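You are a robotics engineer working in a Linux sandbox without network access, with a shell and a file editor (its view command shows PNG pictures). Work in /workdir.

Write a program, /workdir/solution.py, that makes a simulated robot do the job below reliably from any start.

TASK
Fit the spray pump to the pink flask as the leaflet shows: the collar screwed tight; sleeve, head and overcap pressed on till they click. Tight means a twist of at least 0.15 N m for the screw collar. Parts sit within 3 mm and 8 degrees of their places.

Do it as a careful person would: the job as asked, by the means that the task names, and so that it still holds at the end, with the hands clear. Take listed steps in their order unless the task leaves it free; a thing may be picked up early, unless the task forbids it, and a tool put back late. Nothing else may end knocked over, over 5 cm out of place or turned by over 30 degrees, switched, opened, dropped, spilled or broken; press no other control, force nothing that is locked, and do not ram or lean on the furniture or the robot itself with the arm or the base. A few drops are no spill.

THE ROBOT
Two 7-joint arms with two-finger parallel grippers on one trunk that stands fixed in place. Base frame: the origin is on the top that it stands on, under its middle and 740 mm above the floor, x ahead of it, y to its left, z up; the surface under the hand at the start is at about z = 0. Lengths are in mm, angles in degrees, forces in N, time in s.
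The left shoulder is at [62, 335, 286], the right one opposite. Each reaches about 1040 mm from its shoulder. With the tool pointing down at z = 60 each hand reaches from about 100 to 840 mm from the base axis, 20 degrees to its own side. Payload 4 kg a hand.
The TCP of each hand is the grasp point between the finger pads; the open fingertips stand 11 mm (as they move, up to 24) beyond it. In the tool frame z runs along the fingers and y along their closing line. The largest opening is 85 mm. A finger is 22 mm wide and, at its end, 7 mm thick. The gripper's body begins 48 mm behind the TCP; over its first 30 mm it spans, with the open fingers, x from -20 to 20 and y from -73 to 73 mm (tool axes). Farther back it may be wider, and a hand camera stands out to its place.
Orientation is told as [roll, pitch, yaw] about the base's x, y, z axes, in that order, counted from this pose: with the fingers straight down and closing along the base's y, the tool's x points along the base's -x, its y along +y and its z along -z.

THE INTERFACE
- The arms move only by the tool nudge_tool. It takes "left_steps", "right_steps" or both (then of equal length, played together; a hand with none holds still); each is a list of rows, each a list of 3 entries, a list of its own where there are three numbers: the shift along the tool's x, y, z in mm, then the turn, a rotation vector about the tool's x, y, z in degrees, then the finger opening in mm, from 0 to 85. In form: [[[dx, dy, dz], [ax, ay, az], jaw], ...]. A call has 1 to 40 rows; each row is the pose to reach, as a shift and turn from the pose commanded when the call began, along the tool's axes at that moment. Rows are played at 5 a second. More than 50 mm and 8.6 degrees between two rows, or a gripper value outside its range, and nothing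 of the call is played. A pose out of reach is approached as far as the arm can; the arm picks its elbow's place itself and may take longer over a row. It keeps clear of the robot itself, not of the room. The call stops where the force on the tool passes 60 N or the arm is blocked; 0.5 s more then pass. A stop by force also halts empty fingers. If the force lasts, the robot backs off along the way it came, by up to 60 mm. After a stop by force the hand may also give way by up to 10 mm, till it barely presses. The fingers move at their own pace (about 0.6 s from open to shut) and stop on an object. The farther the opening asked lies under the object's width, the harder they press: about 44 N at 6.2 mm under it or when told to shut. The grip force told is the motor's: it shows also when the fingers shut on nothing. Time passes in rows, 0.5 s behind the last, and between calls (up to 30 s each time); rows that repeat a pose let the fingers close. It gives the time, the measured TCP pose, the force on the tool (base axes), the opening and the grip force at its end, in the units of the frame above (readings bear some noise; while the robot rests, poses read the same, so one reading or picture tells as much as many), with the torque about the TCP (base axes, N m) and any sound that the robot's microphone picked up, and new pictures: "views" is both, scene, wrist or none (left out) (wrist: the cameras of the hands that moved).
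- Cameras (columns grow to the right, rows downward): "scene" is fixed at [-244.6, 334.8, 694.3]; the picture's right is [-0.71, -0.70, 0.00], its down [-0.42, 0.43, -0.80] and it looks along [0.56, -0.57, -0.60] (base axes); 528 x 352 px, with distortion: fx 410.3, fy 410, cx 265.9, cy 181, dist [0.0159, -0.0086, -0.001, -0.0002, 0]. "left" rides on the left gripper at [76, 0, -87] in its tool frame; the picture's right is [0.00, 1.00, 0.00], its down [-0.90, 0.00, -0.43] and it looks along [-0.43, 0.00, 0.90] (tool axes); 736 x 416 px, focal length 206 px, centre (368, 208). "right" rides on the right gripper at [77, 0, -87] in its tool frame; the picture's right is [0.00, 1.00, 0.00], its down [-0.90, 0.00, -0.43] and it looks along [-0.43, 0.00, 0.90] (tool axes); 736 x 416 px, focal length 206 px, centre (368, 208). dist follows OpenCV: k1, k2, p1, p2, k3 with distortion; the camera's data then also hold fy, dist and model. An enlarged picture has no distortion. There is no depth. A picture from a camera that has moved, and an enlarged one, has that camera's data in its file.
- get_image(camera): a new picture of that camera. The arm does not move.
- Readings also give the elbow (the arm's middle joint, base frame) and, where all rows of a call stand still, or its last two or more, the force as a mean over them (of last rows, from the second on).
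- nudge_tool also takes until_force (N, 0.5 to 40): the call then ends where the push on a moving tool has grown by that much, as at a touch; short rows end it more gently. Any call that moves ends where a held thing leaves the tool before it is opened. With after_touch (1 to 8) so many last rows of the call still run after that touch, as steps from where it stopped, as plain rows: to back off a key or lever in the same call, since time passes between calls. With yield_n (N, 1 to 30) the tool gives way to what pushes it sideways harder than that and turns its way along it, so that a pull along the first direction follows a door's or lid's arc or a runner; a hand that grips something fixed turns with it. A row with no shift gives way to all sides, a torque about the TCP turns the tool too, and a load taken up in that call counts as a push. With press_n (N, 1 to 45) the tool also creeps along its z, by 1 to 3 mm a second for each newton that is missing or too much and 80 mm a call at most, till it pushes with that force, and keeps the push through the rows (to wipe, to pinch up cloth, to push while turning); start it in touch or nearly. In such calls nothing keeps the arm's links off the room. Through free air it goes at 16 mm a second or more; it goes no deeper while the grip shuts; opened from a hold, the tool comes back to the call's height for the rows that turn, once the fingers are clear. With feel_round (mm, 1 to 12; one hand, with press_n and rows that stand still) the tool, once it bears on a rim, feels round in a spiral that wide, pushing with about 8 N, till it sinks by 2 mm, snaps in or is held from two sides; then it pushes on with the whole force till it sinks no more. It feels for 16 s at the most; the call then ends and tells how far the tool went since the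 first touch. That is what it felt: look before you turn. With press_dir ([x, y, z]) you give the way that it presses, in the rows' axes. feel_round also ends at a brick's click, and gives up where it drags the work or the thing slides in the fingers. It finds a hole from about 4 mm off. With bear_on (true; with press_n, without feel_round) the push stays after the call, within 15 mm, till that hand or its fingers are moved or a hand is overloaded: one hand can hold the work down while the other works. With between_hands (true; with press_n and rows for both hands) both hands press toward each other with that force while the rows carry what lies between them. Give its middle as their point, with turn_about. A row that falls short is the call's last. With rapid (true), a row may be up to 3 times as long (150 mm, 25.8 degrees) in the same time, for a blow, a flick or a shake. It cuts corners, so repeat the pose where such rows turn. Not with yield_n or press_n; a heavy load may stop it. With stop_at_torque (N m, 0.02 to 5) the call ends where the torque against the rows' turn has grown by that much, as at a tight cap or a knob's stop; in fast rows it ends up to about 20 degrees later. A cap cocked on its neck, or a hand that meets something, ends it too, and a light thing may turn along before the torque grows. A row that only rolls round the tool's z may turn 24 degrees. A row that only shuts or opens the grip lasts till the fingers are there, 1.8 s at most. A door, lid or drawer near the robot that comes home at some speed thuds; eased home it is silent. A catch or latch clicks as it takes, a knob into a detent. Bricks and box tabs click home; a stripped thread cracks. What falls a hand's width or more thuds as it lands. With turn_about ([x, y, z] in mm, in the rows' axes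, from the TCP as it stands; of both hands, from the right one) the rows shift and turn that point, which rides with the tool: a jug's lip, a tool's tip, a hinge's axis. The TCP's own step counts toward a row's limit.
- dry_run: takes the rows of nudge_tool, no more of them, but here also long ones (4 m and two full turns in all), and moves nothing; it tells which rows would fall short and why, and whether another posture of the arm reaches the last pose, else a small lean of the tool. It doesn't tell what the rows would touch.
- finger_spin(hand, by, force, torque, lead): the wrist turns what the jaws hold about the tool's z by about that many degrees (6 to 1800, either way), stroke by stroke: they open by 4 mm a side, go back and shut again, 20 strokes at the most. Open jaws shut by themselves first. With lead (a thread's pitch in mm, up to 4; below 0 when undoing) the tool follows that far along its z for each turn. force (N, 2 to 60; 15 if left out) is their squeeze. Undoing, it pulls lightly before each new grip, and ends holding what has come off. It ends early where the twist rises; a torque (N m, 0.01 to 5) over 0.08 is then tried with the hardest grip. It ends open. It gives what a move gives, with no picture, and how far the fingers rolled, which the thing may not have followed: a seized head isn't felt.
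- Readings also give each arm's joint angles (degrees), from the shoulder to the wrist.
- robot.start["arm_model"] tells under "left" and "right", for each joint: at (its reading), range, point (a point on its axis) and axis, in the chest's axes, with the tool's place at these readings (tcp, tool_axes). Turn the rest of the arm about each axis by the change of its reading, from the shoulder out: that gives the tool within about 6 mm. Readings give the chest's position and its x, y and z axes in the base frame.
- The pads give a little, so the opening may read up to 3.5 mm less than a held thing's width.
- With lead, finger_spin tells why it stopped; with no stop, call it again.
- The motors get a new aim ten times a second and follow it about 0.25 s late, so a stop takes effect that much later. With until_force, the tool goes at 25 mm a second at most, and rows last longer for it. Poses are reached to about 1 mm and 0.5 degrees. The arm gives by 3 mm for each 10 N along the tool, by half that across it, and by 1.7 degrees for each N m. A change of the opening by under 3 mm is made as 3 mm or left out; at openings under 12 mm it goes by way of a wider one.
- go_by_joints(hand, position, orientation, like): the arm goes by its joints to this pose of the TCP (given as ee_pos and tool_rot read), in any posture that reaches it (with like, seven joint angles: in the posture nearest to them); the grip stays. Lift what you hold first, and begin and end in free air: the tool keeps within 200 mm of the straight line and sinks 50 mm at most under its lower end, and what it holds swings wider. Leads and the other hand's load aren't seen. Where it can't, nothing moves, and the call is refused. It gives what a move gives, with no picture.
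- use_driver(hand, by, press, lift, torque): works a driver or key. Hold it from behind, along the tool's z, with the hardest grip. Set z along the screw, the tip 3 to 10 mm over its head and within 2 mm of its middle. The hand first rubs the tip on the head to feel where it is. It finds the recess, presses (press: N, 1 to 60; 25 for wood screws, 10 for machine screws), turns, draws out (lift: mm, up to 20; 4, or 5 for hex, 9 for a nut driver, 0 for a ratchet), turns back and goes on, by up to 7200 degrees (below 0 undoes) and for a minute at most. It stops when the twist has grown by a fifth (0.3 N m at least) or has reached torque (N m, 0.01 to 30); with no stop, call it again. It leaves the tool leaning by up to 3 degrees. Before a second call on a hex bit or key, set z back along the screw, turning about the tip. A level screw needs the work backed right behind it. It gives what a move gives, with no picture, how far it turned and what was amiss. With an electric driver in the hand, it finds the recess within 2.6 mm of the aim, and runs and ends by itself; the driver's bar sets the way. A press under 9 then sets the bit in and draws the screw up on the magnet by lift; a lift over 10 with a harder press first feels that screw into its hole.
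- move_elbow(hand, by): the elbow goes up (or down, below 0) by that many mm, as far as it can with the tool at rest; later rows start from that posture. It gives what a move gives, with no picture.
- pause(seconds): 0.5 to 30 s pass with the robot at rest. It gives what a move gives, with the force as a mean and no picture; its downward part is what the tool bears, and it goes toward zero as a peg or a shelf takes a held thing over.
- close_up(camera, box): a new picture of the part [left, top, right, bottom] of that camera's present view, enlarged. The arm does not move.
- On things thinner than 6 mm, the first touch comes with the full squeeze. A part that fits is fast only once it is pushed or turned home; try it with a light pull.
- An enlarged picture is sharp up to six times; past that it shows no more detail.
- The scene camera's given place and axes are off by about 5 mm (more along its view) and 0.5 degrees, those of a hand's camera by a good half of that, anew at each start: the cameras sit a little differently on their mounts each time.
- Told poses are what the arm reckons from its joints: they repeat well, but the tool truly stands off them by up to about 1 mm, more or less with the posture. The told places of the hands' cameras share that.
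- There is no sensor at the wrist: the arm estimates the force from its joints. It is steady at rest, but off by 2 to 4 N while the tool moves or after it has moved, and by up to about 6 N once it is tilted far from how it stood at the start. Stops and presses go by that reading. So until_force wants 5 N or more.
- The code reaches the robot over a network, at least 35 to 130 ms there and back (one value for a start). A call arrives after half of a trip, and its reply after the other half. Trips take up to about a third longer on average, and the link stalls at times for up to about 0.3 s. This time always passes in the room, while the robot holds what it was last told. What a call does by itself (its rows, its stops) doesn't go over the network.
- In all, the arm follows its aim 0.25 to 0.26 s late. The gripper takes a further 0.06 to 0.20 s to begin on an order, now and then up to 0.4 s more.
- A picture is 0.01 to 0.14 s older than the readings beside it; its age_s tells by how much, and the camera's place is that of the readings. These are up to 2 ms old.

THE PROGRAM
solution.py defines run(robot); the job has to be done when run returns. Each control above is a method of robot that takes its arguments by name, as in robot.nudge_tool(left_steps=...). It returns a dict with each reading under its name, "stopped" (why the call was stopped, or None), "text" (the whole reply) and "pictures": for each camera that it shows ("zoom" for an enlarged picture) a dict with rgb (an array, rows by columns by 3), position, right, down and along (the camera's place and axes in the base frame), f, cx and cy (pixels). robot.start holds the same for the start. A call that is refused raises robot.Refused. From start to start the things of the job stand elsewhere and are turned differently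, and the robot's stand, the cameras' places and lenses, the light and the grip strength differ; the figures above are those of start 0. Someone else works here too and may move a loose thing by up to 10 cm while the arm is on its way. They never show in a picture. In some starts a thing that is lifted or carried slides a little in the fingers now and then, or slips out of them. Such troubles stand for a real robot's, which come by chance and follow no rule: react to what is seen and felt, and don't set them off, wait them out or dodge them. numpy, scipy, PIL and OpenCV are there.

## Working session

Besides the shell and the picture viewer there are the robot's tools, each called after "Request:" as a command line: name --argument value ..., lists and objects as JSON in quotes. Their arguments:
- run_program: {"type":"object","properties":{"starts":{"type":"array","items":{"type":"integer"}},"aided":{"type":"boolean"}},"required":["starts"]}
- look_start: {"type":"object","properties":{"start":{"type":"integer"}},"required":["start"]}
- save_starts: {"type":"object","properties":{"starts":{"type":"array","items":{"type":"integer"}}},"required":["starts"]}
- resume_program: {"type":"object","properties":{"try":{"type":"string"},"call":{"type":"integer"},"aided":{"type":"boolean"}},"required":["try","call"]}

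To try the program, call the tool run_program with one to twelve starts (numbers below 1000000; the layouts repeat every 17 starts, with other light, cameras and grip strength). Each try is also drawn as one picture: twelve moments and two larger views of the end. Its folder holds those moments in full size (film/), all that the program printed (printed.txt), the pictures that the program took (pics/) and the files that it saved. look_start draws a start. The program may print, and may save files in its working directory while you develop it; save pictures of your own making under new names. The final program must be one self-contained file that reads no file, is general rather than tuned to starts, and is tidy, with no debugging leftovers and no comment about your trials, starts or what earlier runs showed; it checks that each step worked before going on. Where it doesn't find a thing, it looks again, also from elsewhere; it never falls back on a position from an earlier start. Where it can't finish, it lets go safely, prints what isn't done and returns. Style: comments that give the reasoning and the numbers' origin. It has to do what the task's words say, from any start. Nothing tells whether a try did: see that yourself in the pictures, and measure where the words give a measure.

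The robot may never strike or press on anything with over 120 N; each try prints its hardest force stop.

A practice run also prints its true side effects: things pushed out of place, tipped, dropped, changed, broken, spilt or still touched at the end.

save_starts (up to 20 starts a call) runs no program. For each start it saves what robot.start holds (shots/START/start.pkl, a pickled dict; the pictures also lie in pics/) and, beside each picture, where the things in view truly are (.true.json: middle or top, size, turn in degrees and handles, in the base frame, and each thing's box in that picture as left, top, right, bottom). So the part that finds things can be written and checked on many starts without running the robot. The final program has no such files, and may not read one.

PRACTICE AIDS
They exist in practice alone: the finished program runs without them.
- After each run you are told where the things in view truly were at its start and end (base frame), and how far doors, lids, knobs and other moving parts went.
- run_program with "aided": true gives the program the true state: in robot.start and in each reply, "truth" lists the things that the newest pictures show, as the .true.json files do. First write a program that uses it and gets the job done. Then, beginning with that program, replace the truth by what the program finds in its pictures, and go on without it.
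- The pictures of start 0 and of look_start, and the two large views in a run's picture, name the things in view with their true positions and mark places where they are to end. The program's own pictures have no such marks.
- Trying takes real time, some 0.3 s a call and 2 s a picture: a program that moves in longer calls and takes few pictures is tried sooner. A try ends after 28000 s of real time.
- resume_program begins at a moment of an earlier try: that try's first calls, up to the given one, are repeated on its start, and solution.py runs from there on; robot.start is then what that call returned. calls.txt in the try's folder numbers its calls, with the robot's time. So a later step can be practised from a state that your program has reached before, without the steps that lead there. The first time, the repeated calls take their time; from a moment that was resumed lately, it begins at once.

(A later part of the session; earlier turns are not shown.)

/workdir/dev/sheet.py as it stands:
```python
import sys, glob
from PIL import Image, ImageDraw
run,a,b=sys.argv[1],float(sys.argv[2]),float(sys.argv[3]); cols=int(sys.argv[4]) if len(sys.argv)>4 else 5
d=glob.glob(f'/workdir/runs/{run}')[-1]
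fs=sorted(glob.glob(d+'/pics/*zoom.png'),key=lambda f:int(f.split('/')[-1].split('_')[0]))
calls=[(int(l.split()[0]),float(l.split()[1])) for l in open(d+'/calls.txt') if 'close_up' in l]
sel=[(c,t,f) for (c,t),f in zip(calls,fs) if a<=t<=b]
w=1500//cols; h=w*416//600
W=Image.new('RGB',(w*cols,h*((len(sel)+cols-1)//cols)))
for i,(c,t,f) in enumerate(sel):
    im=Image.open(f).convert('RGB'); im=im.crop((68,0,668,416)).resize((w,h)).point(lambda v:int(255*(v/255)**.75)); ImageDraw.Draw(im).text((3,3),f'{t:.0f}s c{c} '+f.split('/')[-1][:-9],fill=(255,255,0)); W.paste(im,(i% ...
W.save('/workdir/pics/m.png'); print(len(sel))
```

Request:
run_program --starts '[112,113,114,115,116,117,118,119,120,121,122,123]'

```text
start 112: the program ran to its end; ended at 1031 s after 665 calls; force stops 0; side effects: none; picture: runs/048_start112/film.png
truly, at the start (base frame, mm): neck seal middle [320.0, 74.0, 5.0], turned 131.0 degrees; pump body middle [317.0, 301.0, 54.0], turned -90.0 degrees; pump spring middle [287.0, -141.0, 9.0], turned 36.0 degrees; pump piston middle [318.0, 162.0, 30.0], turned -90.0 degrees; screw collar middle [322.0, -66.0, 13.0], turned -99.0 degrees; collar sleeve middle [418.0, 17.0, 11.0], turned -93.0 degrees; spray head middle [325.0, -259.0, 7.0], turned -173.0 degrees; spray overcap middle [345.0, -388.0, 21.0], turned -139.0 degrees; leaflet middle [624.0, -72.0, 133.0], turned -87.0 degrees; closure holder middle [363.0, -217.0, 9.0], turned -93.0 degrees; square spray flask middle [350.0, 0.0, 58.0], turned -90.0 degrees; pump holder middle [317.0, 232.0, 41.0], turned -90.0 degrees
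truly, at the end (base frame, mm): neck seal middle [351.0, 0.0, 105.0], turned 60.0 degrees; screw collar middle [350.0, 0.0, 107.0], turned 135.0 degrees; collar sleeve middle [350.0, 0.0, 106.0], turned -113.0 degrees; spray head middle [350.0, 1.0, 132.0], turned -89.0 degrees; spray overcap middle [350.0, 0.0, 124.0], turned -77.0 degrees; pump holder middle [317.0, 233.0, 41.0], turned -90.0 degrees; closure holder middle [363.0, -217.0, 9.0], turned -93.0 degrees; leaflet middle [624.0, -72.0, 133.0], turned -87.0 degrees

start 113: the program ran to its end; ended at 1300 s after 802 calls; force stops 0; side effects: none; picture: runs/048_start113/film.png
truly, at the start (base frame, mm): neck seal middle [337.0, 322.0, 5.0], turned 33.0 degrees; pump body middle [218.0, 333.0, 54.0], turned -111.0 degrees; pump spring middle [387.0, 58.0, 9.0], turned 91.0 degrees; pump piston middle [169.0, 204.0, 30.0], turned -111.0 degrees; screw collar middle [233.0, 81.0, 13.0], turned 3.0 degrees; collar sleeve middle [202.0, -193.0, 11.0], turned -81.0 degrees; spray head middle [327.0, -9.0, 6.0], turned -90.0 degrees; spray overcap middle [381.0, -181.0, 21.0], turned 74.0 degrees; square spray flask middle [300.0, 50.0, 58.0], turned -90.0 degrees; leaflet middle [559.0, 26.0, 133.0], turned -98.0 degrees; closure holder middle [250.0, -195.0, 9.0], turned -115.0 degrees; pump holder middle [194.0, 269.0, 41.0], turned -111.0 degrees
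truly, at the end (base frame, mm): neck seal middle [300.0, 50.0, 105.0], turned 0.0 degrees; pump spring middle [300.0, 50.0, 95.0], turned 76.0 degrees; collar sleeve middle [300.0, 50.0, 106.0], turned -106.0 degrees; spray overcap middle [300.0, 50.0, 124.0], turned 109.0 degrees
Trying again, as the fingers did not close on the seal.

start 114: the program ran to its end; ended at 1198 s after 745 calls; force stops 0; side effects: none; picture: runs/048_start114/film.png
truly, at the start (base frame, mm): neck seal middle [423.0, 7.0, 5.0], turned -148.0 degrees; pump body middle [394.0, 350.0, 54.0], turned -127.0 degrees; pump spring middle [251.0, -23.0, 9.0], turned -84.0 degrees; pump piston middle [310.0, 240.0, 30.0], turned -127.0 degrees; screw collar middle [337.0, -254.0, 14.0], turned 105.0 degrees; collar sleeve middle [416.0, 56.0, 11.0], turned -68.0 degrees; spray head middle [252.0, -264.0, 7.0], turned 161.0 degrees; spray overcap middle [356.0, -54.0, 18.0], turned -6.0 degrees; leaflet middle [615.0, 20.0, 133.0], turned -83.0 degrees; square spray flask middle [350.0, 50.0, 58.0], turned -90.0 degrees; closure holder middle [367.0, -184.0, 9.0], turned -70.0 degrees
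truly, at the end (base frame, mm): neck seal middle [350.0, 50.0, 105.0], turned -150.0 degrees; pump body middle [350.0, 50.0, 66.0], turned 169.0 degrees; pump piston middle [350.0, 50.0, 118.0], turned -86.0 degrees; screw collar middle [350.0, 50.0, 107.0], turned -119.0 degrees; collar sleeve middle [350.0, 50.0, 106.0], turned -75.0 degrees; spray head middle [349.0, 50.0, 131.0], turned -91.0 degrees; spray overcap middle [350.0, 50.0, 124.0], turned 97.0 degrees; pump holder middle [352.0, 296.0, 41.0], turned -127.0 degrees; closure holder middle [367.0, -184.0, 9.0], turned -70.0 degrees

start 115: the program ran to its end; ended at 1103 s after 672 calls; force stops 0; side effects: none; picture: runs/048_start115/film.png
truly, at the start (base frame, mm): neck seal middle [375.0, 268.0, 5.0], turned 45.0 degrees; pump body middle [232.0, 328.0, 54.0], turned -91.0 degrees; pump spring middle [192.0, 95.0, 9.0], turned 156.0 degrees; pump piston middle [230.0, 189.0, 30.0], turned -91.0 degrees; screw collar middle [193.0, -175.0, 13.0], turned 24.0 degrees; collar sleeve middle [353.0, 61.0, 11.0], turned -102.0 degrees; spray head middle [362.0, 133.0, 7.0], turned -85.0 degrees; spray overcap middle [315.0, -336.0, 21.0], turned 155.0 degrees; leaflet middle [514.0, -77.0, 133.0], turned -96.0 degrees; square spray flask middle [300.0, 50.0, 58.0], turned -90.0 degrees; pump holder middle [231.0, 259.0, 41.0], turned -91.0 degrees; closure holder middle [290.0, -170.0, 9.0], turned -90.0 degrees
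truly, at the end (base frame, mm): neck seal middle [300.0, 51.0, 105.0], turned 7.0 degrees; collar sleeve middle [300.0, 50.0, 106.0], turned 127.0 degrees; spray head middle [300.0, 51.0, 132.0], turned -90.0 degrees; spray overcap middle [300.0, 50.0, 124.0], turned -147.0 degrees; leaflet middle [514.0, -77.0, 133.0], turned -96.0 degrees; pump holder middle [231.0, 259.0, 41.0], turned -91.0 degrees

start 116: the program ran to its end; ended at 1095 s after 684 calls; force stops 0; side effects: none; picture: runs/048_start116/film.png
truly, at the start (base frame, mm): neck seal middle [410.0, 323.0, 5.0], turned -106.0 degrees; pump body middle [308.0, 314.0, 54.0], turned -76.0 degrees; pump piston middle [341.0, 180.0, 30.0], turned -76.0 degrees; screw collar middle [288.0, 111.0, 13.0], turned 103.0 degrees; collar sleeve middle [278.0, -239.0, 11.0], turned 123.0 degrees; spray head middle [429.0, 13.0, 7.0], turned -92.0 degrees; spray overcap middle [340.0, -116.0, 19.0], turned 104.0 degrees; square spray flask middle [350.0, 50.0, 58.0], turned -90.0 degrees; leaflet middle [556.0, 148.0, 133.0], turned -88.0 degrees; closure holder middle [436.0, -188.0, 9.0], turned -71.0 degrees; pump holder middle [324.0, 247.0, 41.0], turned -76.0 degrees
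truly, at the end (base frame, mm): neck seal middle [350.0, 50.0, 105.0], turned -110.0 degrees; pump body middle [350.0, 50.0, 66.0], turned -109.0 degrees; pump piston middle [350.0, 50.0, 118.0], turned -85.0 degrees; screw collar middle [350.0, 50.0, 107.0], turned -131.0 degrees; collar sleeve middle [350.0, 50.0, 106.0], turned -180.0 degrees; spray head middle [350.0, 50.0, 133.0], turned -92.0 degrees; spray overcap middle [350.0, 50.0, 124.0], turned -136.0 degrees; leaflet middle [556.0, 148.0, 133.0], turned -88.0 degrees; pump holder middle [324.0, 247.0, 41.0], turned -76.0 degrees; closure holder middle [436.0, -188.0, 9.0], turned -71.0 degrees
Trying again, as the right hand did not get where it should (the held thing left the tool).

start 117: the program ran to its end; ended at 3147 s after 1752 calls; force stops 0; side effects: none; picture: runs/048_start117/film.png
truly, at the start (base frame, mm): neck seal middle [432.0, 383.0, 5.0], turned 70.0 degrees; pump body middle [296.0, 365.0, 54.0], turned -70.0 degrees; pump piston middle [343.0, 235.0, 30.0], turned -70.0 degrees; screw collar middle [440.0, 154.0, 13.0], turned 18.0 degrees; collar sleeve middle [425.0, -33.0, 11.0], turned -165.0 degrees; spray head middle [354.0, -264.0, 7.0], turned 128.0 degrees; spray overcap middle [267.0, -255.0, 21.0], turned 144.0 degrees; square spray flask middle [350.0, 100.0, 58.0], turned -90.0 degrees; leaflet middle [591.0, 79.0, 133.0], turned -93.0 degrees; closure holder middle [340.0, -120.0, 9.0], turned -90.0 degrees; pump holder middle [319.0, 300.0, 41.0], turned -70.0 degrees
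truly, at the end (base frame, mm): neck seal middle [182.0, -54.0, 5.0], turned -6.0 degrees; pump body middle [296.0, 365.0, 54.0], turned -70.0 degrees; pump piston middle [343.0, 235.0, 30.0], turned -70.0 degrees; screw collar middle [440.0, 154.0, 13.0], turned 18.0 degrees; collar sleeve middle [425.0, -33.0, 11.0], turned -165.0 degrees; spray head middle [354.0, -264.0, 7.0], turned 128.0 degrees; spray overcap middle [267.0, -255.0, 21.0], turned 144.0 degrees; pump holder middle [319.0, 300.0, 41.0], turned -70.0 degrees; leaflet middle [591.0, 79.0, 133.0], turned -93.0 degrees; square spray flask middle [350.0, 100.0, 58.0], turned -90.0 degrees
Trying again, as the seal does not sit in the fingers as it should.
Trying again, as the seal has been moved.
Trying again, as there is no way to take the seal.
Trying again, as there is no way to take the seal.
Trying again, as there is no way to take the seal.
Trying again, as the left hand did not get where it should (the held thing left the tool).
Trying again, as the left hand did not get where it should (the held thing left the tool).
Trying again, as the left hand did not get where it should (the held thing left the tool).
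Trying again, as there is no way to take the seal.
Trying again, as there is no way to take the seal.
Trying again, as the left hand did not get where it should (the held thing left the tool).
Trying again, as the fingers did not close on the seal.
Stopped, as the seal does not go home. Not fitted: seal, pump body, spring, piston, collar, sleeve, head, overcap.

start 118: the program ran to its end; ended at 1107 s after 693 calls; force stops 0; side effects: none; picture: runs/048_start118/film.png
truly, at the start (base frame, mm): neck seal middle [215.0, 176.0, 5.0], turned -170.0 degrees; pump body middle [350.0, 322.0, 54.0], turned -104.0 degrees; pump spring middle [239.0, 371.0, 9.0], turned -75.0 degrees; pump piston middle [316.0, 188.0, 30.0], turned -104.0 degrees; screw collar middle [373.0, 19.0, 13.0], turned 64.0 degrees; collar sleeve middle [321.0, -115.0, 17.0], turned -20.0 degrees; spray head middle [202.0, -190.0, 7.0], turned -157.0 degrees; spray overcap middle [240.0, -32.0, 21.0], turned -135.0 degrees; square spray flask middle [300.0, 50.0, 58.0], turned -90.0 degrees; leaflet middle [577.0, 10.0, 133.0], turned -84.0 degrees; pump holder middle [333.0, 255.0, 41.0], turned -104.0 degrees; closure holder middle [330.0, -204.0, 9.0], turned -113.0 degrees
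truly, at the end (base frame, mm): pump body middle [299.0, 49.0, 66.0], turned -150.0 degrees; pump piston middle [299.0, 50.0, 118.0], turned -79.0 degrees; screw collar middle [300.0, 50.0, 107.0], turned -134.0 degrees; collar sleeve middle [300.0, 50.0, 106.0], turned -80.0 degrees; spray overcap middle [300.0, 50.0, 124.0], turned -119.0 degrees; pump holder middle [333.0, 255.0, 41.0], turned -104.0 degrees; closure holder middle [330.0, -204.0, 9.0], turned -113.0 degrees

start 119: the program ran to its end; ended at 1081 s after 709 calls; force stops 0; side effects: none; picture: runs/048_start119/film.png
truly, at the start (base frame, mm): neck seal middle [237.0, 129.0, 5.0], turned 41.0 degrees; pump spring middle [330.0, -210.0, 9.0], turned -87.0 degrees; pump piston middle [320.0, 64.0, 30.0], turned -82.0 degrees; screw collar middle [236.0, -340.0, 13.0], turned -33.0 degrees; collar sleeve middle [236.0, -462.0, 11.0], turned -110.0 degrees; spray head middle [201.0, 32.0, 7.0], turned -144.0 degrees; spray overcap middle [382.0, -177.0, 21.0], turned 67.0 degrees; leaflet middle [569.0, -53.0, 133.0], turned -88.0 degrees; closure holder middle [290.0, -320.0, 9.0], turned -90.0 degrees; square spray flask middle [300.0, -100.0, 58.0], turned -90.0 degrees; pump holder middle [311.0, 134.0, 41.0], turned -82.0 degrees
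truly, at the end (base frame, mm): pump spring middle [301.0, -100.0, 95.0], turned -55.0 degrees; collar sleeve middle [301.0, -100.0, 106.0], turned -36.0 degrees; spray overcap middle [301.0, -100.0, 124.0], turned 84.0 degrees; closure holder middle [290.0, -320.0, 9.0], turned -90.0 degrees; pump holder middle [311.0, 133.0, 41.0], turned -82.0 degrees; leaflet middle [569.0, -53.0, 133.0], turned -88.0 degrees

start 120: the program ran to its end; ended at 1407 s after 847 calls; force stops 0; side effects: none; picture: runs/048_start120/film.png
truly, at the start (base frame, mm): neck seal middle [326.0, 252.0, 5.0], turned 110.0 degrees; pump body middle [261.0, 320.0, 54.0], turned -111.0 degrees; pump spring middle [157.0, 71.0, 9.0], turned 103.0 degrees; pump piston middle [210.0, 192.0, 30.0], turned -111.0 degrees; screw collar middle [211.0, 112.0, 13.0], turned -135.0 degrees; collar sleeve middle [222.0, -91.0, 11.0], turned 104.0 degrees; spray head middle [154.0, -4.0, 7.0], turned 14.0 degrees; spray overcap middle [173.0, -216.0, 21.0], turned 50.0 degrees; square spray flask middle [250.0, 0.0, 58.0], turned -90.0 degrees; leaflet middle [508.0, 131.0, 133.0], turned -82.0 degrees; pump holder middle [236.0, 257.0, 41.0], turned -111.0 degrees; closure holder middle [240.0, -220.0, 9.0], turned -90.0 degrees
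truly, at the end (base frame, mm): neck seal middle [250.0, 0.0, 105.0], turned 69.0 degrees; collar sleeve middle [250.0, 0.0, 106.0], turned 107.0 degrees; spray overcap middle [250.0, 0.0, 124.0], turned 41.0 degrees; leaflet middle [508.0, 131.0, 133.0], turned -82.0 degrees; pump holder middle [236.0, 256.0, 41.0], turned -111.0 degrees
Trying again, as there is no way to carry the part.

start 121: the program ran to its end; ended at 1233 s after 835 calls; force stops 0; side effects: none; picture: runs/048_start121/film.png
truly, at the start (base frame, mm): neck seal middle [417.0, 214.0, 5.0], turned -134.0 degrees; pump body middle [303.0, 272.0, 54.0], turned -96.0 degrees; pump spring middle [422.0, 16.0, 9.0], turned -27.0 degrees; pump piston middle [287.0, 134.0, 30.0], turned -96.0 degrees; screw collar middle [262.0, 76.0, 13.0], turned -25.0 degrees; collar sleeve middle [408.0, -181.0, 11.0], turned -24.0 degrees; spray overcap middle [226.0, -154.0, 18.0], turned 169.0 degrees; square spray flask middle [350.0, -50.0, 58.0], turned -90.0 degrees; leaflet middle [617.0, -108.0, 133.0], turned -104.0 degrees; pump holder middle [295.0, 204.0, 41.0], turned -96.0 degrees; closure holder middle [213.0, -282.0, 9.0], turned -87.0 degrees
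truly, at the end (base frame, mm): neck seal middle [350.0, -51.0, 105.0], turned -153.0 degrees; pump body middle [350.0, -50.0, 66.0], turned -133.0 degrees; pump piston middle [350.0, -51.0, 118.0], turned -165.0 degrees; screw collar middle [350.0, -51.0, 107.0], turned 119.0 degrees; collar sleeve middle [350.0, -51.0, 106.0], turned -7.0 degrees; spray overcap middle [350.0, -51.0, 124.0], turned 10.0 degrees; pump holder middle [295.0, 204.0, 41.0], turned -96.0 degrees; leaflet middle [617.0, -108.0, 133.0], turned -104.0 degrees
Trying again, as the seal has been moved.

start 122: the program ran to its end; ended at 1084 s after 681 calls; force stops 0; side effects: none; picture: runs/048_start122/film.png
truly, at the start (base frame, mm): neck seal middle [276.0, 174.0, 5.0], turned -76.0 degrees; pump body middle [360.0, 375.0, 54.0], turned -107.0 degrees; pump piston middle [319.0, 242.0, 30.0], turned -107.0 degrees; screw collar middle [247.0, -146.0, 13.0], turned 54.0 degrees; collar sleeve middle [424.0, -194.0, 11.0], turned -171.0 degrees; spray head middle [430.0, -14.0, 7.0], turned 78.0 degrees; spray overcap middle [276.0, -14.0, 21.0], turned 139.0 degrees; square spray flask middle [350.0, 50.0, 58.0], turned -90.0 degrees; leaflet middle [580.0, 71.0, 133.0], turned -98.0 degrees; closure holder middle [340.0, -170.0, 9.0], turned -90.0 degrees; pump holder middle [339.0, 309.0, 41.0], turned -107.0 degrees
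truly, at the end (base frame, mm): neck seal middle [351.0, 50.0, 105.0], turned -90.0 degrees; pump body middle [350.0, 50.0, 66.0], turned -150.0 degrees; screw collar middle [350.0, 50.0, 107.0], turned -111.0 degrees; collar sleeve middle [350.0, 50.0, 106.0], turned -140.0 degrees; spray head middle [350.0, 50.0, 132.0], turned -88.0 degrees; spray overcap middle [350.0, 50.0, 124.0], turned 129.0 degrees; pump holder middle [339.0, 309.0, 41.0], turned -107.0 degrees; leaflet middle [580.0, 71.0, 133.0], turned -98.0 degrees; closure holder middle [340.0, -170.0, 9.0], turned -90.0 degrees

start 123: the program ran to its end; ended at 1113 s after 702 calls; force stops 0; side effects: none; picture: runs/048_start123/film.png
truly, at the start (base frame, mm): neck seal middle [370.0, 267.0, 5.0], turned 78.0 degrees; pump body middle [207.0, 300.0, 54.0], turned -74.0 degrees; pump spring middle [330.0, 294.0, 9.0], turned -178.0 degrees; pump piston middle [244.0, 167.0, 30.0], turned -74.0 degrees; screw collar middle [221.0, 80.0, 13.0], turned 73.0 degrees; collar sleeve middle [232.0, -293.0, 11.0], turned 112.0 degrees; spray head middle [341.0, 55.0, 7.0], turned -102.0 degrees; spray overcap middle [360.0, -150.0, 21.0], turned 70.0 degrees; square spray flask middle [300.0, 0.0, 58.0], turned -90.0 degrees; leaflet middle [546.0, 104.0, 133.0], turned -95.0 degrees; closure holder middle [290.0, -220.0, 9.0], turned -90.0 degrees; pump holder middle [225.0, 235.0, 41.0], turned -74.0 degrees
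truly, at the end (base frame, mm): neck seal middle [300.0, 0.0, 105.0], turned 28.0 degrees; pump body middle [300.0, 0.0, 66.0], turned -119.0 degrees; pump piston middle [300.0, 0.0, 118.0], turned -119.0 degrees; screw collar middle [300.0, 1.0, 107.0], turned -130.0 degrees; collar sleeve middle [300.0, 1.0, 106.0], turned 150.0 degrees; spray head middle [300.0, -1.0, 132.0], turned -92.0 degrees; spray overcap middle [300.0, 1.0, 124.0], turned 90.0 degrees; leaflet middle [546.0, 104.0, 133.0], turned -95.0 degrees; closure holder middle [290.0, -220.0, 9.0], turned -90.0 degrees
Trying again, as the seal has been moved.
```

```bash
cd /workdir; cat runs/048_start117/printed.txt; grep -v close_up runs/048_start117/calls.txt | awk '$2>90 && $2<420' | cut -c1-110 | head -150
```

```text
Trying again, as the seal does not sit in the fingers as it should.
Trying again, as the seal has been moved.
Trying again, as there is no way to take the seal.
Trying again, as there is no way to take the seal.
Trying again, as there is no way to take the seal.
Trying again, as the left hand did not get where it should (the held thing left the tool).
Trying again, as the left hand did not get where it should (the held thing left the tool).
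Trying again, as the left hand did not get where it should (the held thing left the tool).
Trying again, as there is no way to take the seal.
Trying again, as there is no way to take the seal.
Trying again, as the left hand did not get where it should (the held thing left the tool).
Trying again, as the fingers did not close on the seal.
Stopped, as the seal does not go home. Not fitted: seal, pump body, spring, piston, collar, sleeve, head, overcap.
58 92.7 s nudge_tool
60 93.0 s dry_run
61 95.2 s nudge_tool
63 95.5 s dry_run
64 97.8 s nudge_tool
66 98.1 s dry_run
67 100.2 s nudge_tool
69 100.4 s dry_run
70 103.1 s nudge_tool
71 103.3 s dry_run
72 106.2 s nudge_tool
74 106.5 s dry_run
75 108.3 s nudge_tool
77 108.5 s dry_run
78 110.7 s nudge_tool
80 111.0 s dry_run
81 113.1 s nudge_tool
83 119.2 s dry_run
84 121.7 s nudge_tool
85 122.0 s dry_run
86 124.9 s nudge_tool
88 125.2 s dry_run
89 128.5 s nudge_tool
91 131.4 s nudge_tool
92 131.4 s dry_run
93 134.4 s nudge_tool
95 136.1 s nudge_tool
96 137.2 s nudge_tool
97 138.3 s nudge_tool
98 139.6 s nudge_tool
99 142.0 s nudge_tool
100 143.7 s nudge_tool
101 144.9 s nudge_tool
102 146.0 s nudge_tool
103 147.2 s nudge_tool
104 148.5 s nudge_tool
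105 150.2 s nudge_tool
106 150.4 s dry_run
107 153.9 s nudge_tool
108 154.1 s dry_run
109 157.5 s nudge_tool
111 157.8 s dry_run
112 159.9 s nudge_tool
114 160.1 s dry_run
115 163.4 s nudge_tool
117 167.9 s nudge_tool
118 168.0 s dry_run
119 170.5 s nudge_tool
120 172.5 s nudge_tool
121 173.6 s nudge_tool
122 174.8 s nudge_tool
123 175.9 s nudge_tool
124 178.3 s nudge_tool
125 179.4 s nudge_tool
126 180.7 s nudge_tool
127 182.9 s nudge_tool
128 182.9 s dry_run
129 187.1 s nudge_tool
130 187.3 s dry_run
131 191.0 s nudge_tool
133 191.3 s dry_run
134 194.4 s nudge_tool
136 202.1 s dry_run
137 207.3 s nudge_tool
138 208.5 s dry_run
139 212.7 s nudge_tool
141 214.3 s nudge_tool
142 215.7 s nudge_tool
143 216.9 s nudge_tool
144 219.2 s nudge_tool
145 221.0 s nudge_tool
146 222.1 s nudge_tool
147 223.3 s nudge_tool
148 224.8 s nudge_tool
149 226.5 s nudge_tool
150 226.6 s dry_run
151 228.2 s nudge_tool
152 230.1 s nudge_tool
153 231.2 s nudge_tool
154 232.4 s nudge_tool
155 233.5 s nudge_tool
156 235.9 s nudge_tool
157 237.1 s nudge_tool
158 238.4 s nudge_tool
159 240.4 s nudge_tool
160 240.5 s dry_run
161 244.6 s nudge_tool
162 244.8 s dry_run
163 248.6 s nudge_tool
165 248.8 s dry_run
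166 251.9 s nudge_tool
168 259.6 s dry_run
169 264.8 s nudge_tool
170 266.1 s dry_run
171 270.2 s nudge_tool
173 271.9 s nudge_tool
174 273.0 s nudge_tool
175 274.1 s nudge_tool
176 275.3 s nudge_tool
177 277.6 s nudge_tool
178 279.4 s nudge_tool
179 280.5 s nudge_tool
180 281.7 s nudge_tool
181 282.8 s nudge_tool
182 284.4 s nudge_tool
183 286.1 s nudge_tool
184 286.2 s dry_run
185 287.7 s nudge_tool
186 289.7 s nudge_tool
187 290.8 s nudge_tool
188 291.9 s nudge_tool
189 293.1 s nudge_tool
190 295.4 s nudge_tool
191 296.9 s nudge_tool
192 298.2 s nudge_tool
193 300.4 s nudge_tool
194 300.5 s dry_run
195 304.6 s nudge_tool
196 304.9 s dry_run
197 308.6 s nudge_tool
199 308.9 s dry_run
200 312.0 s nudge_tool
202 320.5 s dry_run
203 325.6 s nudge_tool
204 327.1 s dry_run
205 331.2 s nudge_tool
207 332.7 s nudge_tool
208 334.7 s nudge_tool
209 334.7 s dry_run
210 338.9 s nudge_tool
211 339.1 s dry_run
212 342.8 s nudge_tool
214 343.1 s dry_run
215 346.2 s nudge_tool
217 349.6 s dry_run
218 354.9 s nudge_tool
219 355.1 s dry_run
220 358.3 s nudge_tool
222 358.6 s dry_run
223 360.9 s nudge_tool
225 361.3 s dry_run
226 363.4 s nudge_tool
228 363.7 s dry_run
229 366.3 s nudge_tool
231 366.4 s dry_run
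232 369.6 s nudge_tool
233 369.8 s dry_run
234 373.6 s nudge_tool
236 373.9 s dry_run
237 376.2 s nudge_tool
```

View /workdir/runs/048_start117/film.png

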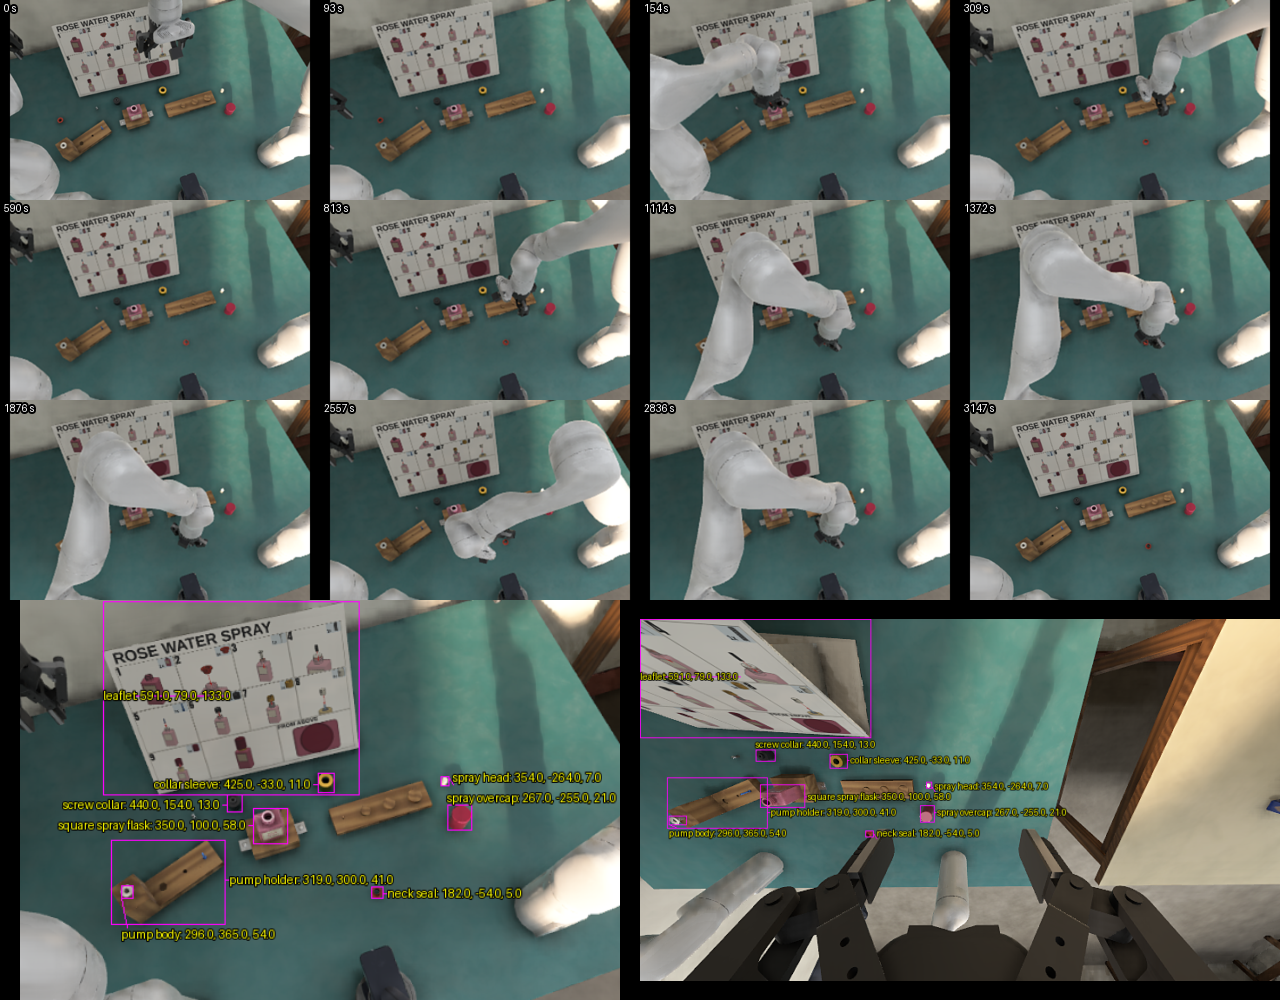

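```bash
cd /workdir && export OMP_NUM_THREADS=1 && python3 dev/sheet.py 048_start117 125 420 6; cat src/60_handling.py
```

```text
28


# ---------------------------------------------------------------------------
# Picking up and setting down
# ---------------------------------------------------------------------------

# How far the hand stands back from a grasp for its last look.
STAND_BACK = 45.0
# A finger is 15 mm thick a little behind its tip and opens by 5; this leaves 5 to spare.
FINGER_ROOM = 25.0

# Grasps of one kind hold a part alike, with the same arm and for the same purpose.
Grasp = namedtuple("Grasp", "arm piece kind spin hold opening", defaults=(None, None))


def low_stem(part, piece):
    """A lying piston's stem has its middle only 2 to 3 mm high. It squirts out
    from under the fingers unless they stand upright and on the table."""
    return part is PISTON and abs(piece.tilt - 90) < 10


class Hands:
    """An open or shut gripper's surface, as its fingers and the bulk behind them."""

    def __init__(self, *openings):
        points = np.concatenate([hand_points(opening) for opening in openings])
        front = points[:, 2] > fingertip(max(openings)) - 42
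        self.fingers, self.bulk = points[front], hand_points(max(openings))
        self.bulk = self.bulk[self.bulk[:, 2] <= fingertip(max(openings)) - 42]

    def room(self, pose, solids):
        """The gap to the solids. The bulk is known less well than the fingers, by 4 mm."""
        return min(clearance(pose.place(self.fingers), solids), clearance(pose.place(self.bulk), solids) - 4)


class Handler(Scout):
    """Takes loose parts, however they lie, and brings them to a goal.

    Goals are pairs of a piece and the hand's spin about it.
    """

    def __init__(self, robot):
        super().__init__(robot)
        # The part that was reached for last, the kind of grasp, and how wide the fingers open to let go.
        self.part, self.kind, self.opening = None, None, 0.0
        # The poses in which taking a part has failed, and the kinds of grasp that led nowhere.
        self.failed, self.dead_ends = [], set()

    def fitted(self):
        """The neck and the parts that are on it, as keys of things."""
        return [NECK] + [part for part in PARTS if part not in self.loose]

    def placings(self, arm, held, opening, goals, without, rise=45):
        """The poses that bring a held piece to a goal and so far over it, with
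        their costs, the easiest first."""
        options = []
        for goal, spin in goals:
            pose = pose_for(held, goal, spin)
            if pose.tilt < 100:
                # From underneath, the camera would not see where the part goes.
                under = max(-pose.axes[2, 0] - 0.3, 0)
                slant = abs((goal.tilt + 45) % 90 - 45)
                options.append((max(arm.strain(pose), arm.strain(pose.shifted(rise * UP)))
                                + pose.tilt / 60 + 2 * under + slant / 8, pose))
        hands, solids = Hands(opening), [TABLE] + self.solids(without)
        for cost, pose in sorted(options, key=lambda option: option[0]):
            if cost < np.inf and hands.room(pose, solids) > 0.3:
                gap = clearance(arm.outline(pose, hands.bulk), solids)
                if gap > 8:
                    yield cost, pose

    def table_goals(self, arm, part, piece, tilt):
        """Goals at a tilt on the two free spots of the table that are handiest for an arm."""
        spots, solids = self.on_table(grid(360, 150, 0, step=30)), self.solids([part])
        room = np.min([solid.distance(spots + 15 * UP) for solid in solids], axis=0)
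        # From 380 to 600 mm off the shoulder, the hand can both stand upright and lean.
        awkward = np.maximum(np.abs(np.linalg.norm((spots - arm.shoulder)[:, :2], axis=1) - 490) - 110, 0)
        merit = 3 * np.minimum(room, 110) - 4 * awkward - np.linalg.norm(spots - piece.centre, axis=1) / 5
        shape, goals = piece.shape, []
        for _ in range(2):
            spot = spots[np.argmax(merit)]
            merit[np.linalg.norm(spots - spot, axis=1) < 120] = -np.inf
            if tilt == 90:
                goals += [(Piece(shape, spot + shape.radius * UP - shape.middle * heading(bearing),
                                 heading(bearing)), spin) for bearing in range(0, 360, 20) for spin in (0, 180)]
            else:
                standing = Piece(shape, spot).flipped() if tilt else Piece(shape, spot)
                goals += [(standing, spin) for spin in range(0, 360, 20)]
        return goals

    def grasps(self, part, piece, goals, tilt, free):
        """Grasps that are clear of everything both here and at an arm's goals, the best first."""
        pieces = [piece, piece.flipped()] if part is SPRING else [piece]
        without = [part] + self.fitted()
        near = [solid for solid in self.solids([part]) if solid.distance(piece.centre) < 400]
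        leans = [*range(-165, 181, 15)] + [round(piece.tilt), -round(piece.tilt)] * low_stem(part, piece)
        families = {lean: holds(part, lean, tilt, free) for lean in leans}
        if tilt == 90 and part is not BODY:
            families.update({("ends", sign): end_holds(part, sign) for sign in (1, -1)})
        queue, count = [], itertools.count()
        for (family, ways), arm in itertools.product(families.items(), self.arms):
            kind = part, arm, tilt, free, family
            if not ways or kind in self.dead_ends:
                continue
            placing = next(self.placings(arm, ways[0].held, ways[0].span + 10, goals[arm], without), None)
            for end, spin in itertools.product(pieces, range(0, 360, 6)) if placing else ():
                pose = pose_for(ways[0].held, end, spin)
                if pose.tilt < 70:
                    back = pose.shifted(-STAND_BACK * pose.axes[:, 2])
                    # Far over on the other side, the other arm is in the way.
                    across = max(-arm.outward * pose.wrist[1] - 120, 0) / 50
                    failures = sum(max(pose.gap_to(other)) < 20 for other in self.failed)
                    cost = placing[0] + across + 3 * failures + pose.tilt / 25 + max(
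                        arm.strain(pose), arm.strain(back), arm.strain(back.shifted(80 * UP)))
                    if cost < np.inf:
                        queue.append((cost + ways[0].cost, next(count), Grasp(arm, end, kind, spin), ways))
        heapq.heapify(queue)
        hands = {(width, gap): Hands(width, span + gap) for gap in (10, 5)
                 for width, span in {hold[2:] for ways in families.values() for hold in ways}}

        # Each stance waits in the queue with the least that it may cost, and
        # returns to it with its true cost once its best hold is known.
        offered = {arm: [] for arm in self.arms}
        while queue:
            least, _, grasp, ways = heapq.heappop(queue)
            # Whoever asks for more could not get to those before, nor will to their like.
            stance, before = pose_for(ways[0].held, grasp.piece, grasp.spin), offered[grasp.arm]
            if len(before) == 15 or any(stance.gap_to(other)[1] < 14 for other in before):
                continue
            if grasp.hold:
                before.append(stance)
                yield grasp
                continue
            best = np.inf, None
            for hold in ways:
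                if hold.cost >= best[0]:
                    break
                pose = pose_for(hold.held, grasp.piece, grasp.spin)
                hand = hands[hold.width, 10]
                low = (hand.fingers @ pose.axes[2]).min() + pose.origin[2]
                if (low < 0.2 or (hand.bulk @ pose.axes[2]).min() + pose.origin[2] < 4
                        or low_stem(part, piece) and hold.width < 5 and pose.tilt > 1):
                    continue
                for gap in (10, 5):
                    room = hands[hold.width, gap].room(pose, near)
                    cost = hold.cost + max(5 - room, 0) + (10 - gap) / 5 + max(1.5 - low, 0) / 3
                    if (room > 0.7 and cost < best[0]
                            and clearance(hold.held.rings(16), hand_boxes(hold.width + 1)) > 0):
                        best = cost, grasp._replace(hold=hold, opening=hold.span + gap)
                    if room > 5 or room < -3:
                        break
                if room < -30:
                    break
            if best[1]:
                heapq.heappush(queue, (least - ways[0].cost + best[0], next(count), best[1], ways))

    def pick(self, part, piece, goals, tilt, free):
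        """Takes the part in a grasp that suits the goals. Gives the arm, or None if there is no such grasp."""
        for grasp in self.grasps(part, piece, goals, tilt, free):
            arm, pose = grasp.arm, pose_for(grasp.hold.held, grasp.piece, grasp.spin)
            back = pose.shifted(-STAND_BACK * pose.axes[:, 2])
            self.rest(self.other(arm))
            arm.set_jaw(grasp.opening)
            self.part, self.kind, self.opening = part, grasp.kind, grasp.opening
            if self.travel(arm, back, then=[pose, pose.shifted(90 * UP)]):
                try:
                    self.take(part, grasp)
                except Trouble:
                    self.failed.append(pose)
                    raise
                return arm
        return None

    def sharpen(self, arm, part, piece):
        """A piece's place by a look from the posture of the grasp. That shares the
        grasp's errors, and shows whether the part is still there."""
        rings = piece.rings()
        view = self.view(arm, rings[rings[:, 2] > piece.most[2] - 45], 10, [part])
        views = [for_fitting(part, view, piece.centre)]
        piece, _ = search(views, piece, grid(6, 6, 0, step=0.3))
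        yaw = 2 * abs(np.sin(np.radians(piece.tilt))) + 0.02
        piece = nudged(piece, refine(lambda x: [(views[0], nudged(piece, x))], [1, 1, 0.02, yaw, 0.02]))
        if support(views, piece)[0] < 0.33:
            raise Trouble(f"the {part.name} has been moved")
        return piece

    def grip(self, arm, part, width):
        # 4 mm under its width make about 19 N.
        arm.set_jaw(max(width - 4, 0))
        if not width - 2.5 < arm.opening < width + 2:
            raise Trouble(f"the fingers did not close on the {part.name}")

    def check_hold(self, arm, part):
        if not arm.gripping():
            raise Trouble(f"the {part.name} has slipped out of the fingers")

    def take(self, part, grasp):
        arm, hold = grasp.arm, grasp.hold
        piece = self.sharpen(arm, part, grasp.piece)
        pose = pose_for(hold.held, piece, grasp.spin)
        near = pose.shifted(-min(piece.most[2] - piece.least[2] + 8, 30) * pose.axes[:, 2])
        arm.follow(line(arm.pose, near, 10))
        arm.settle(near)
        if not arm.feel(pose, 7):
            # Touching the table a little early does no harm.
            if arm.pose.gap_to(pose)[0] > 2.5:
                raise Trouble(f"the fingers met something beside the {part.name}")
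        else:
            arm.settle(pose)
            if low_stem(part, piece):
                arm.feel(pose.shifted(-5 * UP), 6)
        self.grip(arm, part, hold.width)
        arm.held = piece.seen_from(*arm.pose)
        del self.things[part]
        # Straight up, and slowly till it is out of any socket.
        clear = max([box.most[2] for box in self.solids() if box.distance(piece.centre) < 1], default=0)
        first = arm.pose.shifted((max(clear - piece.least[2], 0) + 12) * UP)
        arm.follow(line(arm.pose, first, 6) + line(first, first.shifted(25 * UP), 15))

    def carry(self, arm, goals, rise):
        """Takes what the arm holds to so far over the first goal that it can get to.
        Gives the pose at that goal."""
        for _ in range(2):
            options = self.placings(arm, arm.held, self.opening, goals, self.fitted(), rise)
            for _, pose in itertools.islice(options, 24):
                if self.travel(arm, pose.shifted(rise * UP), then=[pose]):
                    return pose
            self.rest(arm)
        self.dead_ends.add(self.kind)
        raise Trouble("there is no way to carry the part")

    def let_go(self, arm):
        arm.held = None
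        arm.set_jaw(max(self.opening, arm.opening + 5))
        arm.back_off(STAND_BACK)

    def lower(self, arm, part):
        """Feels its way straight down till the held part rests on something, and leaves it there."""
        arm.feel(arm.pose.shifted(-(arm.held.moved(*arm.pose).rings(24)[:, 2].min() + 2) * UP), 5)
        piece = arm.held.moved(*arm.pose)
        self.things[part], self.spots[part] = [piece], [piece.centre]
        self.let_go(arm)

    def set_down(self, arm, part, goals):
        # The fingertips may have come to reach as low as the part itself.
        pose = self.carry(arm, [(goal.shifted(3 * UP), spin) for goal, spin in goals], 42).shifted(9 * UP)
        arm.follow(line(arm.pose, pose, 8))
        arm.settle(pose)
        self.lower(arm, part)

    def shift(self, part, piece):
        """Stands a part up or lays it down in a free place. If there is no room even
        for that, it is taken there upside down. False if it can't be taken at all."""
        for tilt in (0, 90, 180) if part.shape.squat else (90,):
            goals = {arm: self.table_goals(arm, part, piece, tilt) for arm in self.arms}
            arm = self.pick(part, piece, goals, tilt, 1)
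            if arm:
                self.set_down(arm, part, goals[arm])
                return True
        return False

    def strokes(self, part, piece):
        """Straight strokes that push a part toward the open with the back of a shut
        finger, as their costs, arms, first poses and ways."""
        hands, solids, rings = Hands(0), self.solids([part]), piece.rings()
        lengths = np.arange(0, 170, 12)
        for bearing in range(0, 360, 5):
            way = heading(bearing)
            gaps = np.array([clearance(rings + length * way, solids) for length in lengths])
            # The part may graze what it lies against, but not be driven into it.
            free = np.minimum.accumulate(gaps) > np.clip(gaps[0], -1, 1) - 0.5
            costs = lengths / 40 - np.minimum(gaps, FINGER_ROOM) / 4
            behind = piece.centre + (((rings - piece.centre) @ way).min() - 18) * way
            for aside, lean, yaw in itertools.product((0, -4, 4, -8, 8), (0, -15, 15), (90, -90)):
                pose = Pose(behind + aside * heading(bearing + 90), turn(way, lean) @ turn(UP, bearing + yaw) @ DOWN)
                pose = pose.shifted((rings[:, 2].min() + 1.2 - pose.place(hands.fingers)[:, 2].min()) * UP)
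                poses = list(itertools.takewhile(lambda each: hands.room(each, solids) > 1.5,
                                                 (pose.shifted(length * way) for length in lengths[free])))
                # Even a short push, which gains no room, turns the part another way.
                for arm in self.arms if len(poses) > 2 else ():
                    last = 2 + np.argmin(costs[2:len(poses)])
                    strain = max(map(arm.strain, (pose.shifted(STAND_BACK * UP), pose, poses[last])))
                    if strain < np.inf:
                        yield strain + costs[last] + abs(aside) / 4 + abs(lean) / 15, arm, pose, lengths[last] * way

    def sweep(self, part, piece):
        """Pushes a part away from what keeps the fingers from it. False if there is no room for that."""
        for _, arm, pose, way in sorted(self.strokes(part, piece), key=lambda stroke: stroke[0])[:24]:
            self.rest(self.other(arm))
            arm.set_jaw(0)
            if self.travel(arm, pose.shifted(STAND_BACK * UP), then=[pose, pose.shifted(way)]):
                # Touching the table a little early does no harm.
                if arm.feel(pose, 7) or arm.pose.gap_to(pose)[0] < 2.5:
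                    arm.feel(pose.shifted(way), 8)
                    piece = piece.shifted(arm.pose.origin - pose.origin)
                self.things[part], self.spots[part] = [piece], [piece.centre]
                arm.play(line(arm.pose, arm.pose.shifted(STAND_BACK * UP), 8))
                return True
        return False

    def fetch(self, part, goals):
        """Gets a part into a hand so that it can go to the goals; gives that arm. If it lies
        amiss for that, it is shifted first, or a loose part that is in the way, or else swept."""
        for _ in range(6):
            piece = self.locate(part)
            arm = self.pick(part, piece, dict.fromkeys(self.arms, goals), 0, part.free)
            if arm:
                return arm
            gaps = {other: clearance(piece.rings(), self.things.get(other, [])) for other in self.loose}
            near = [other for other in sorted(gaps, key=gaps.get) if other is not part and gaps[other] < FINGER_ROOM]
            if not (self.shift(part, piece) or any(self.shift(other, self.locate(other)) for other in near)
                    or self.sweep(part, piece)):
                break
        raise Trouble(f"there is no way to take the {part.name}")

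    def give_up(self, arm):
        """Empties a hand. A part that it still holds goes to a free place on the table."""
        part = self.part
        if arm.held and arm.gripping():
            piece = arm.held.moved(*arm.pose)
            arm.play(line(arm.pose, arm.pose.shifted(max(RIM + 45 - piece.least[2], 0) * UP), 8))
            for tilt in (0, 90, 180) if part.shape.squat else (90, 0):
                with suppress(Trouble):
                    return self.set_down(arm, part, self.table_goals(arm, part, piece, tilt))
            self.lower(arm, part)
        elif arm.held or arm.pose.gap_to(arm.home)[0] > 10:
            if arm.held:
                self.spots[part] = [arm.pose.origin * [1, 1, 0] + 10 * UP]
            self.let_go(arm)

    def withdraw(self):
        """After a trouble, and at the end: takes both hands away, empty."""
        for arm in sorted(self.arms, key=lambda arm: arm.held is not None):
            with suppress(Trouble, self.robot.Refused):
                self.give_up(arm)
            with suppress(Trouble, self.robot.Refused):
                self.rest(arm)
```

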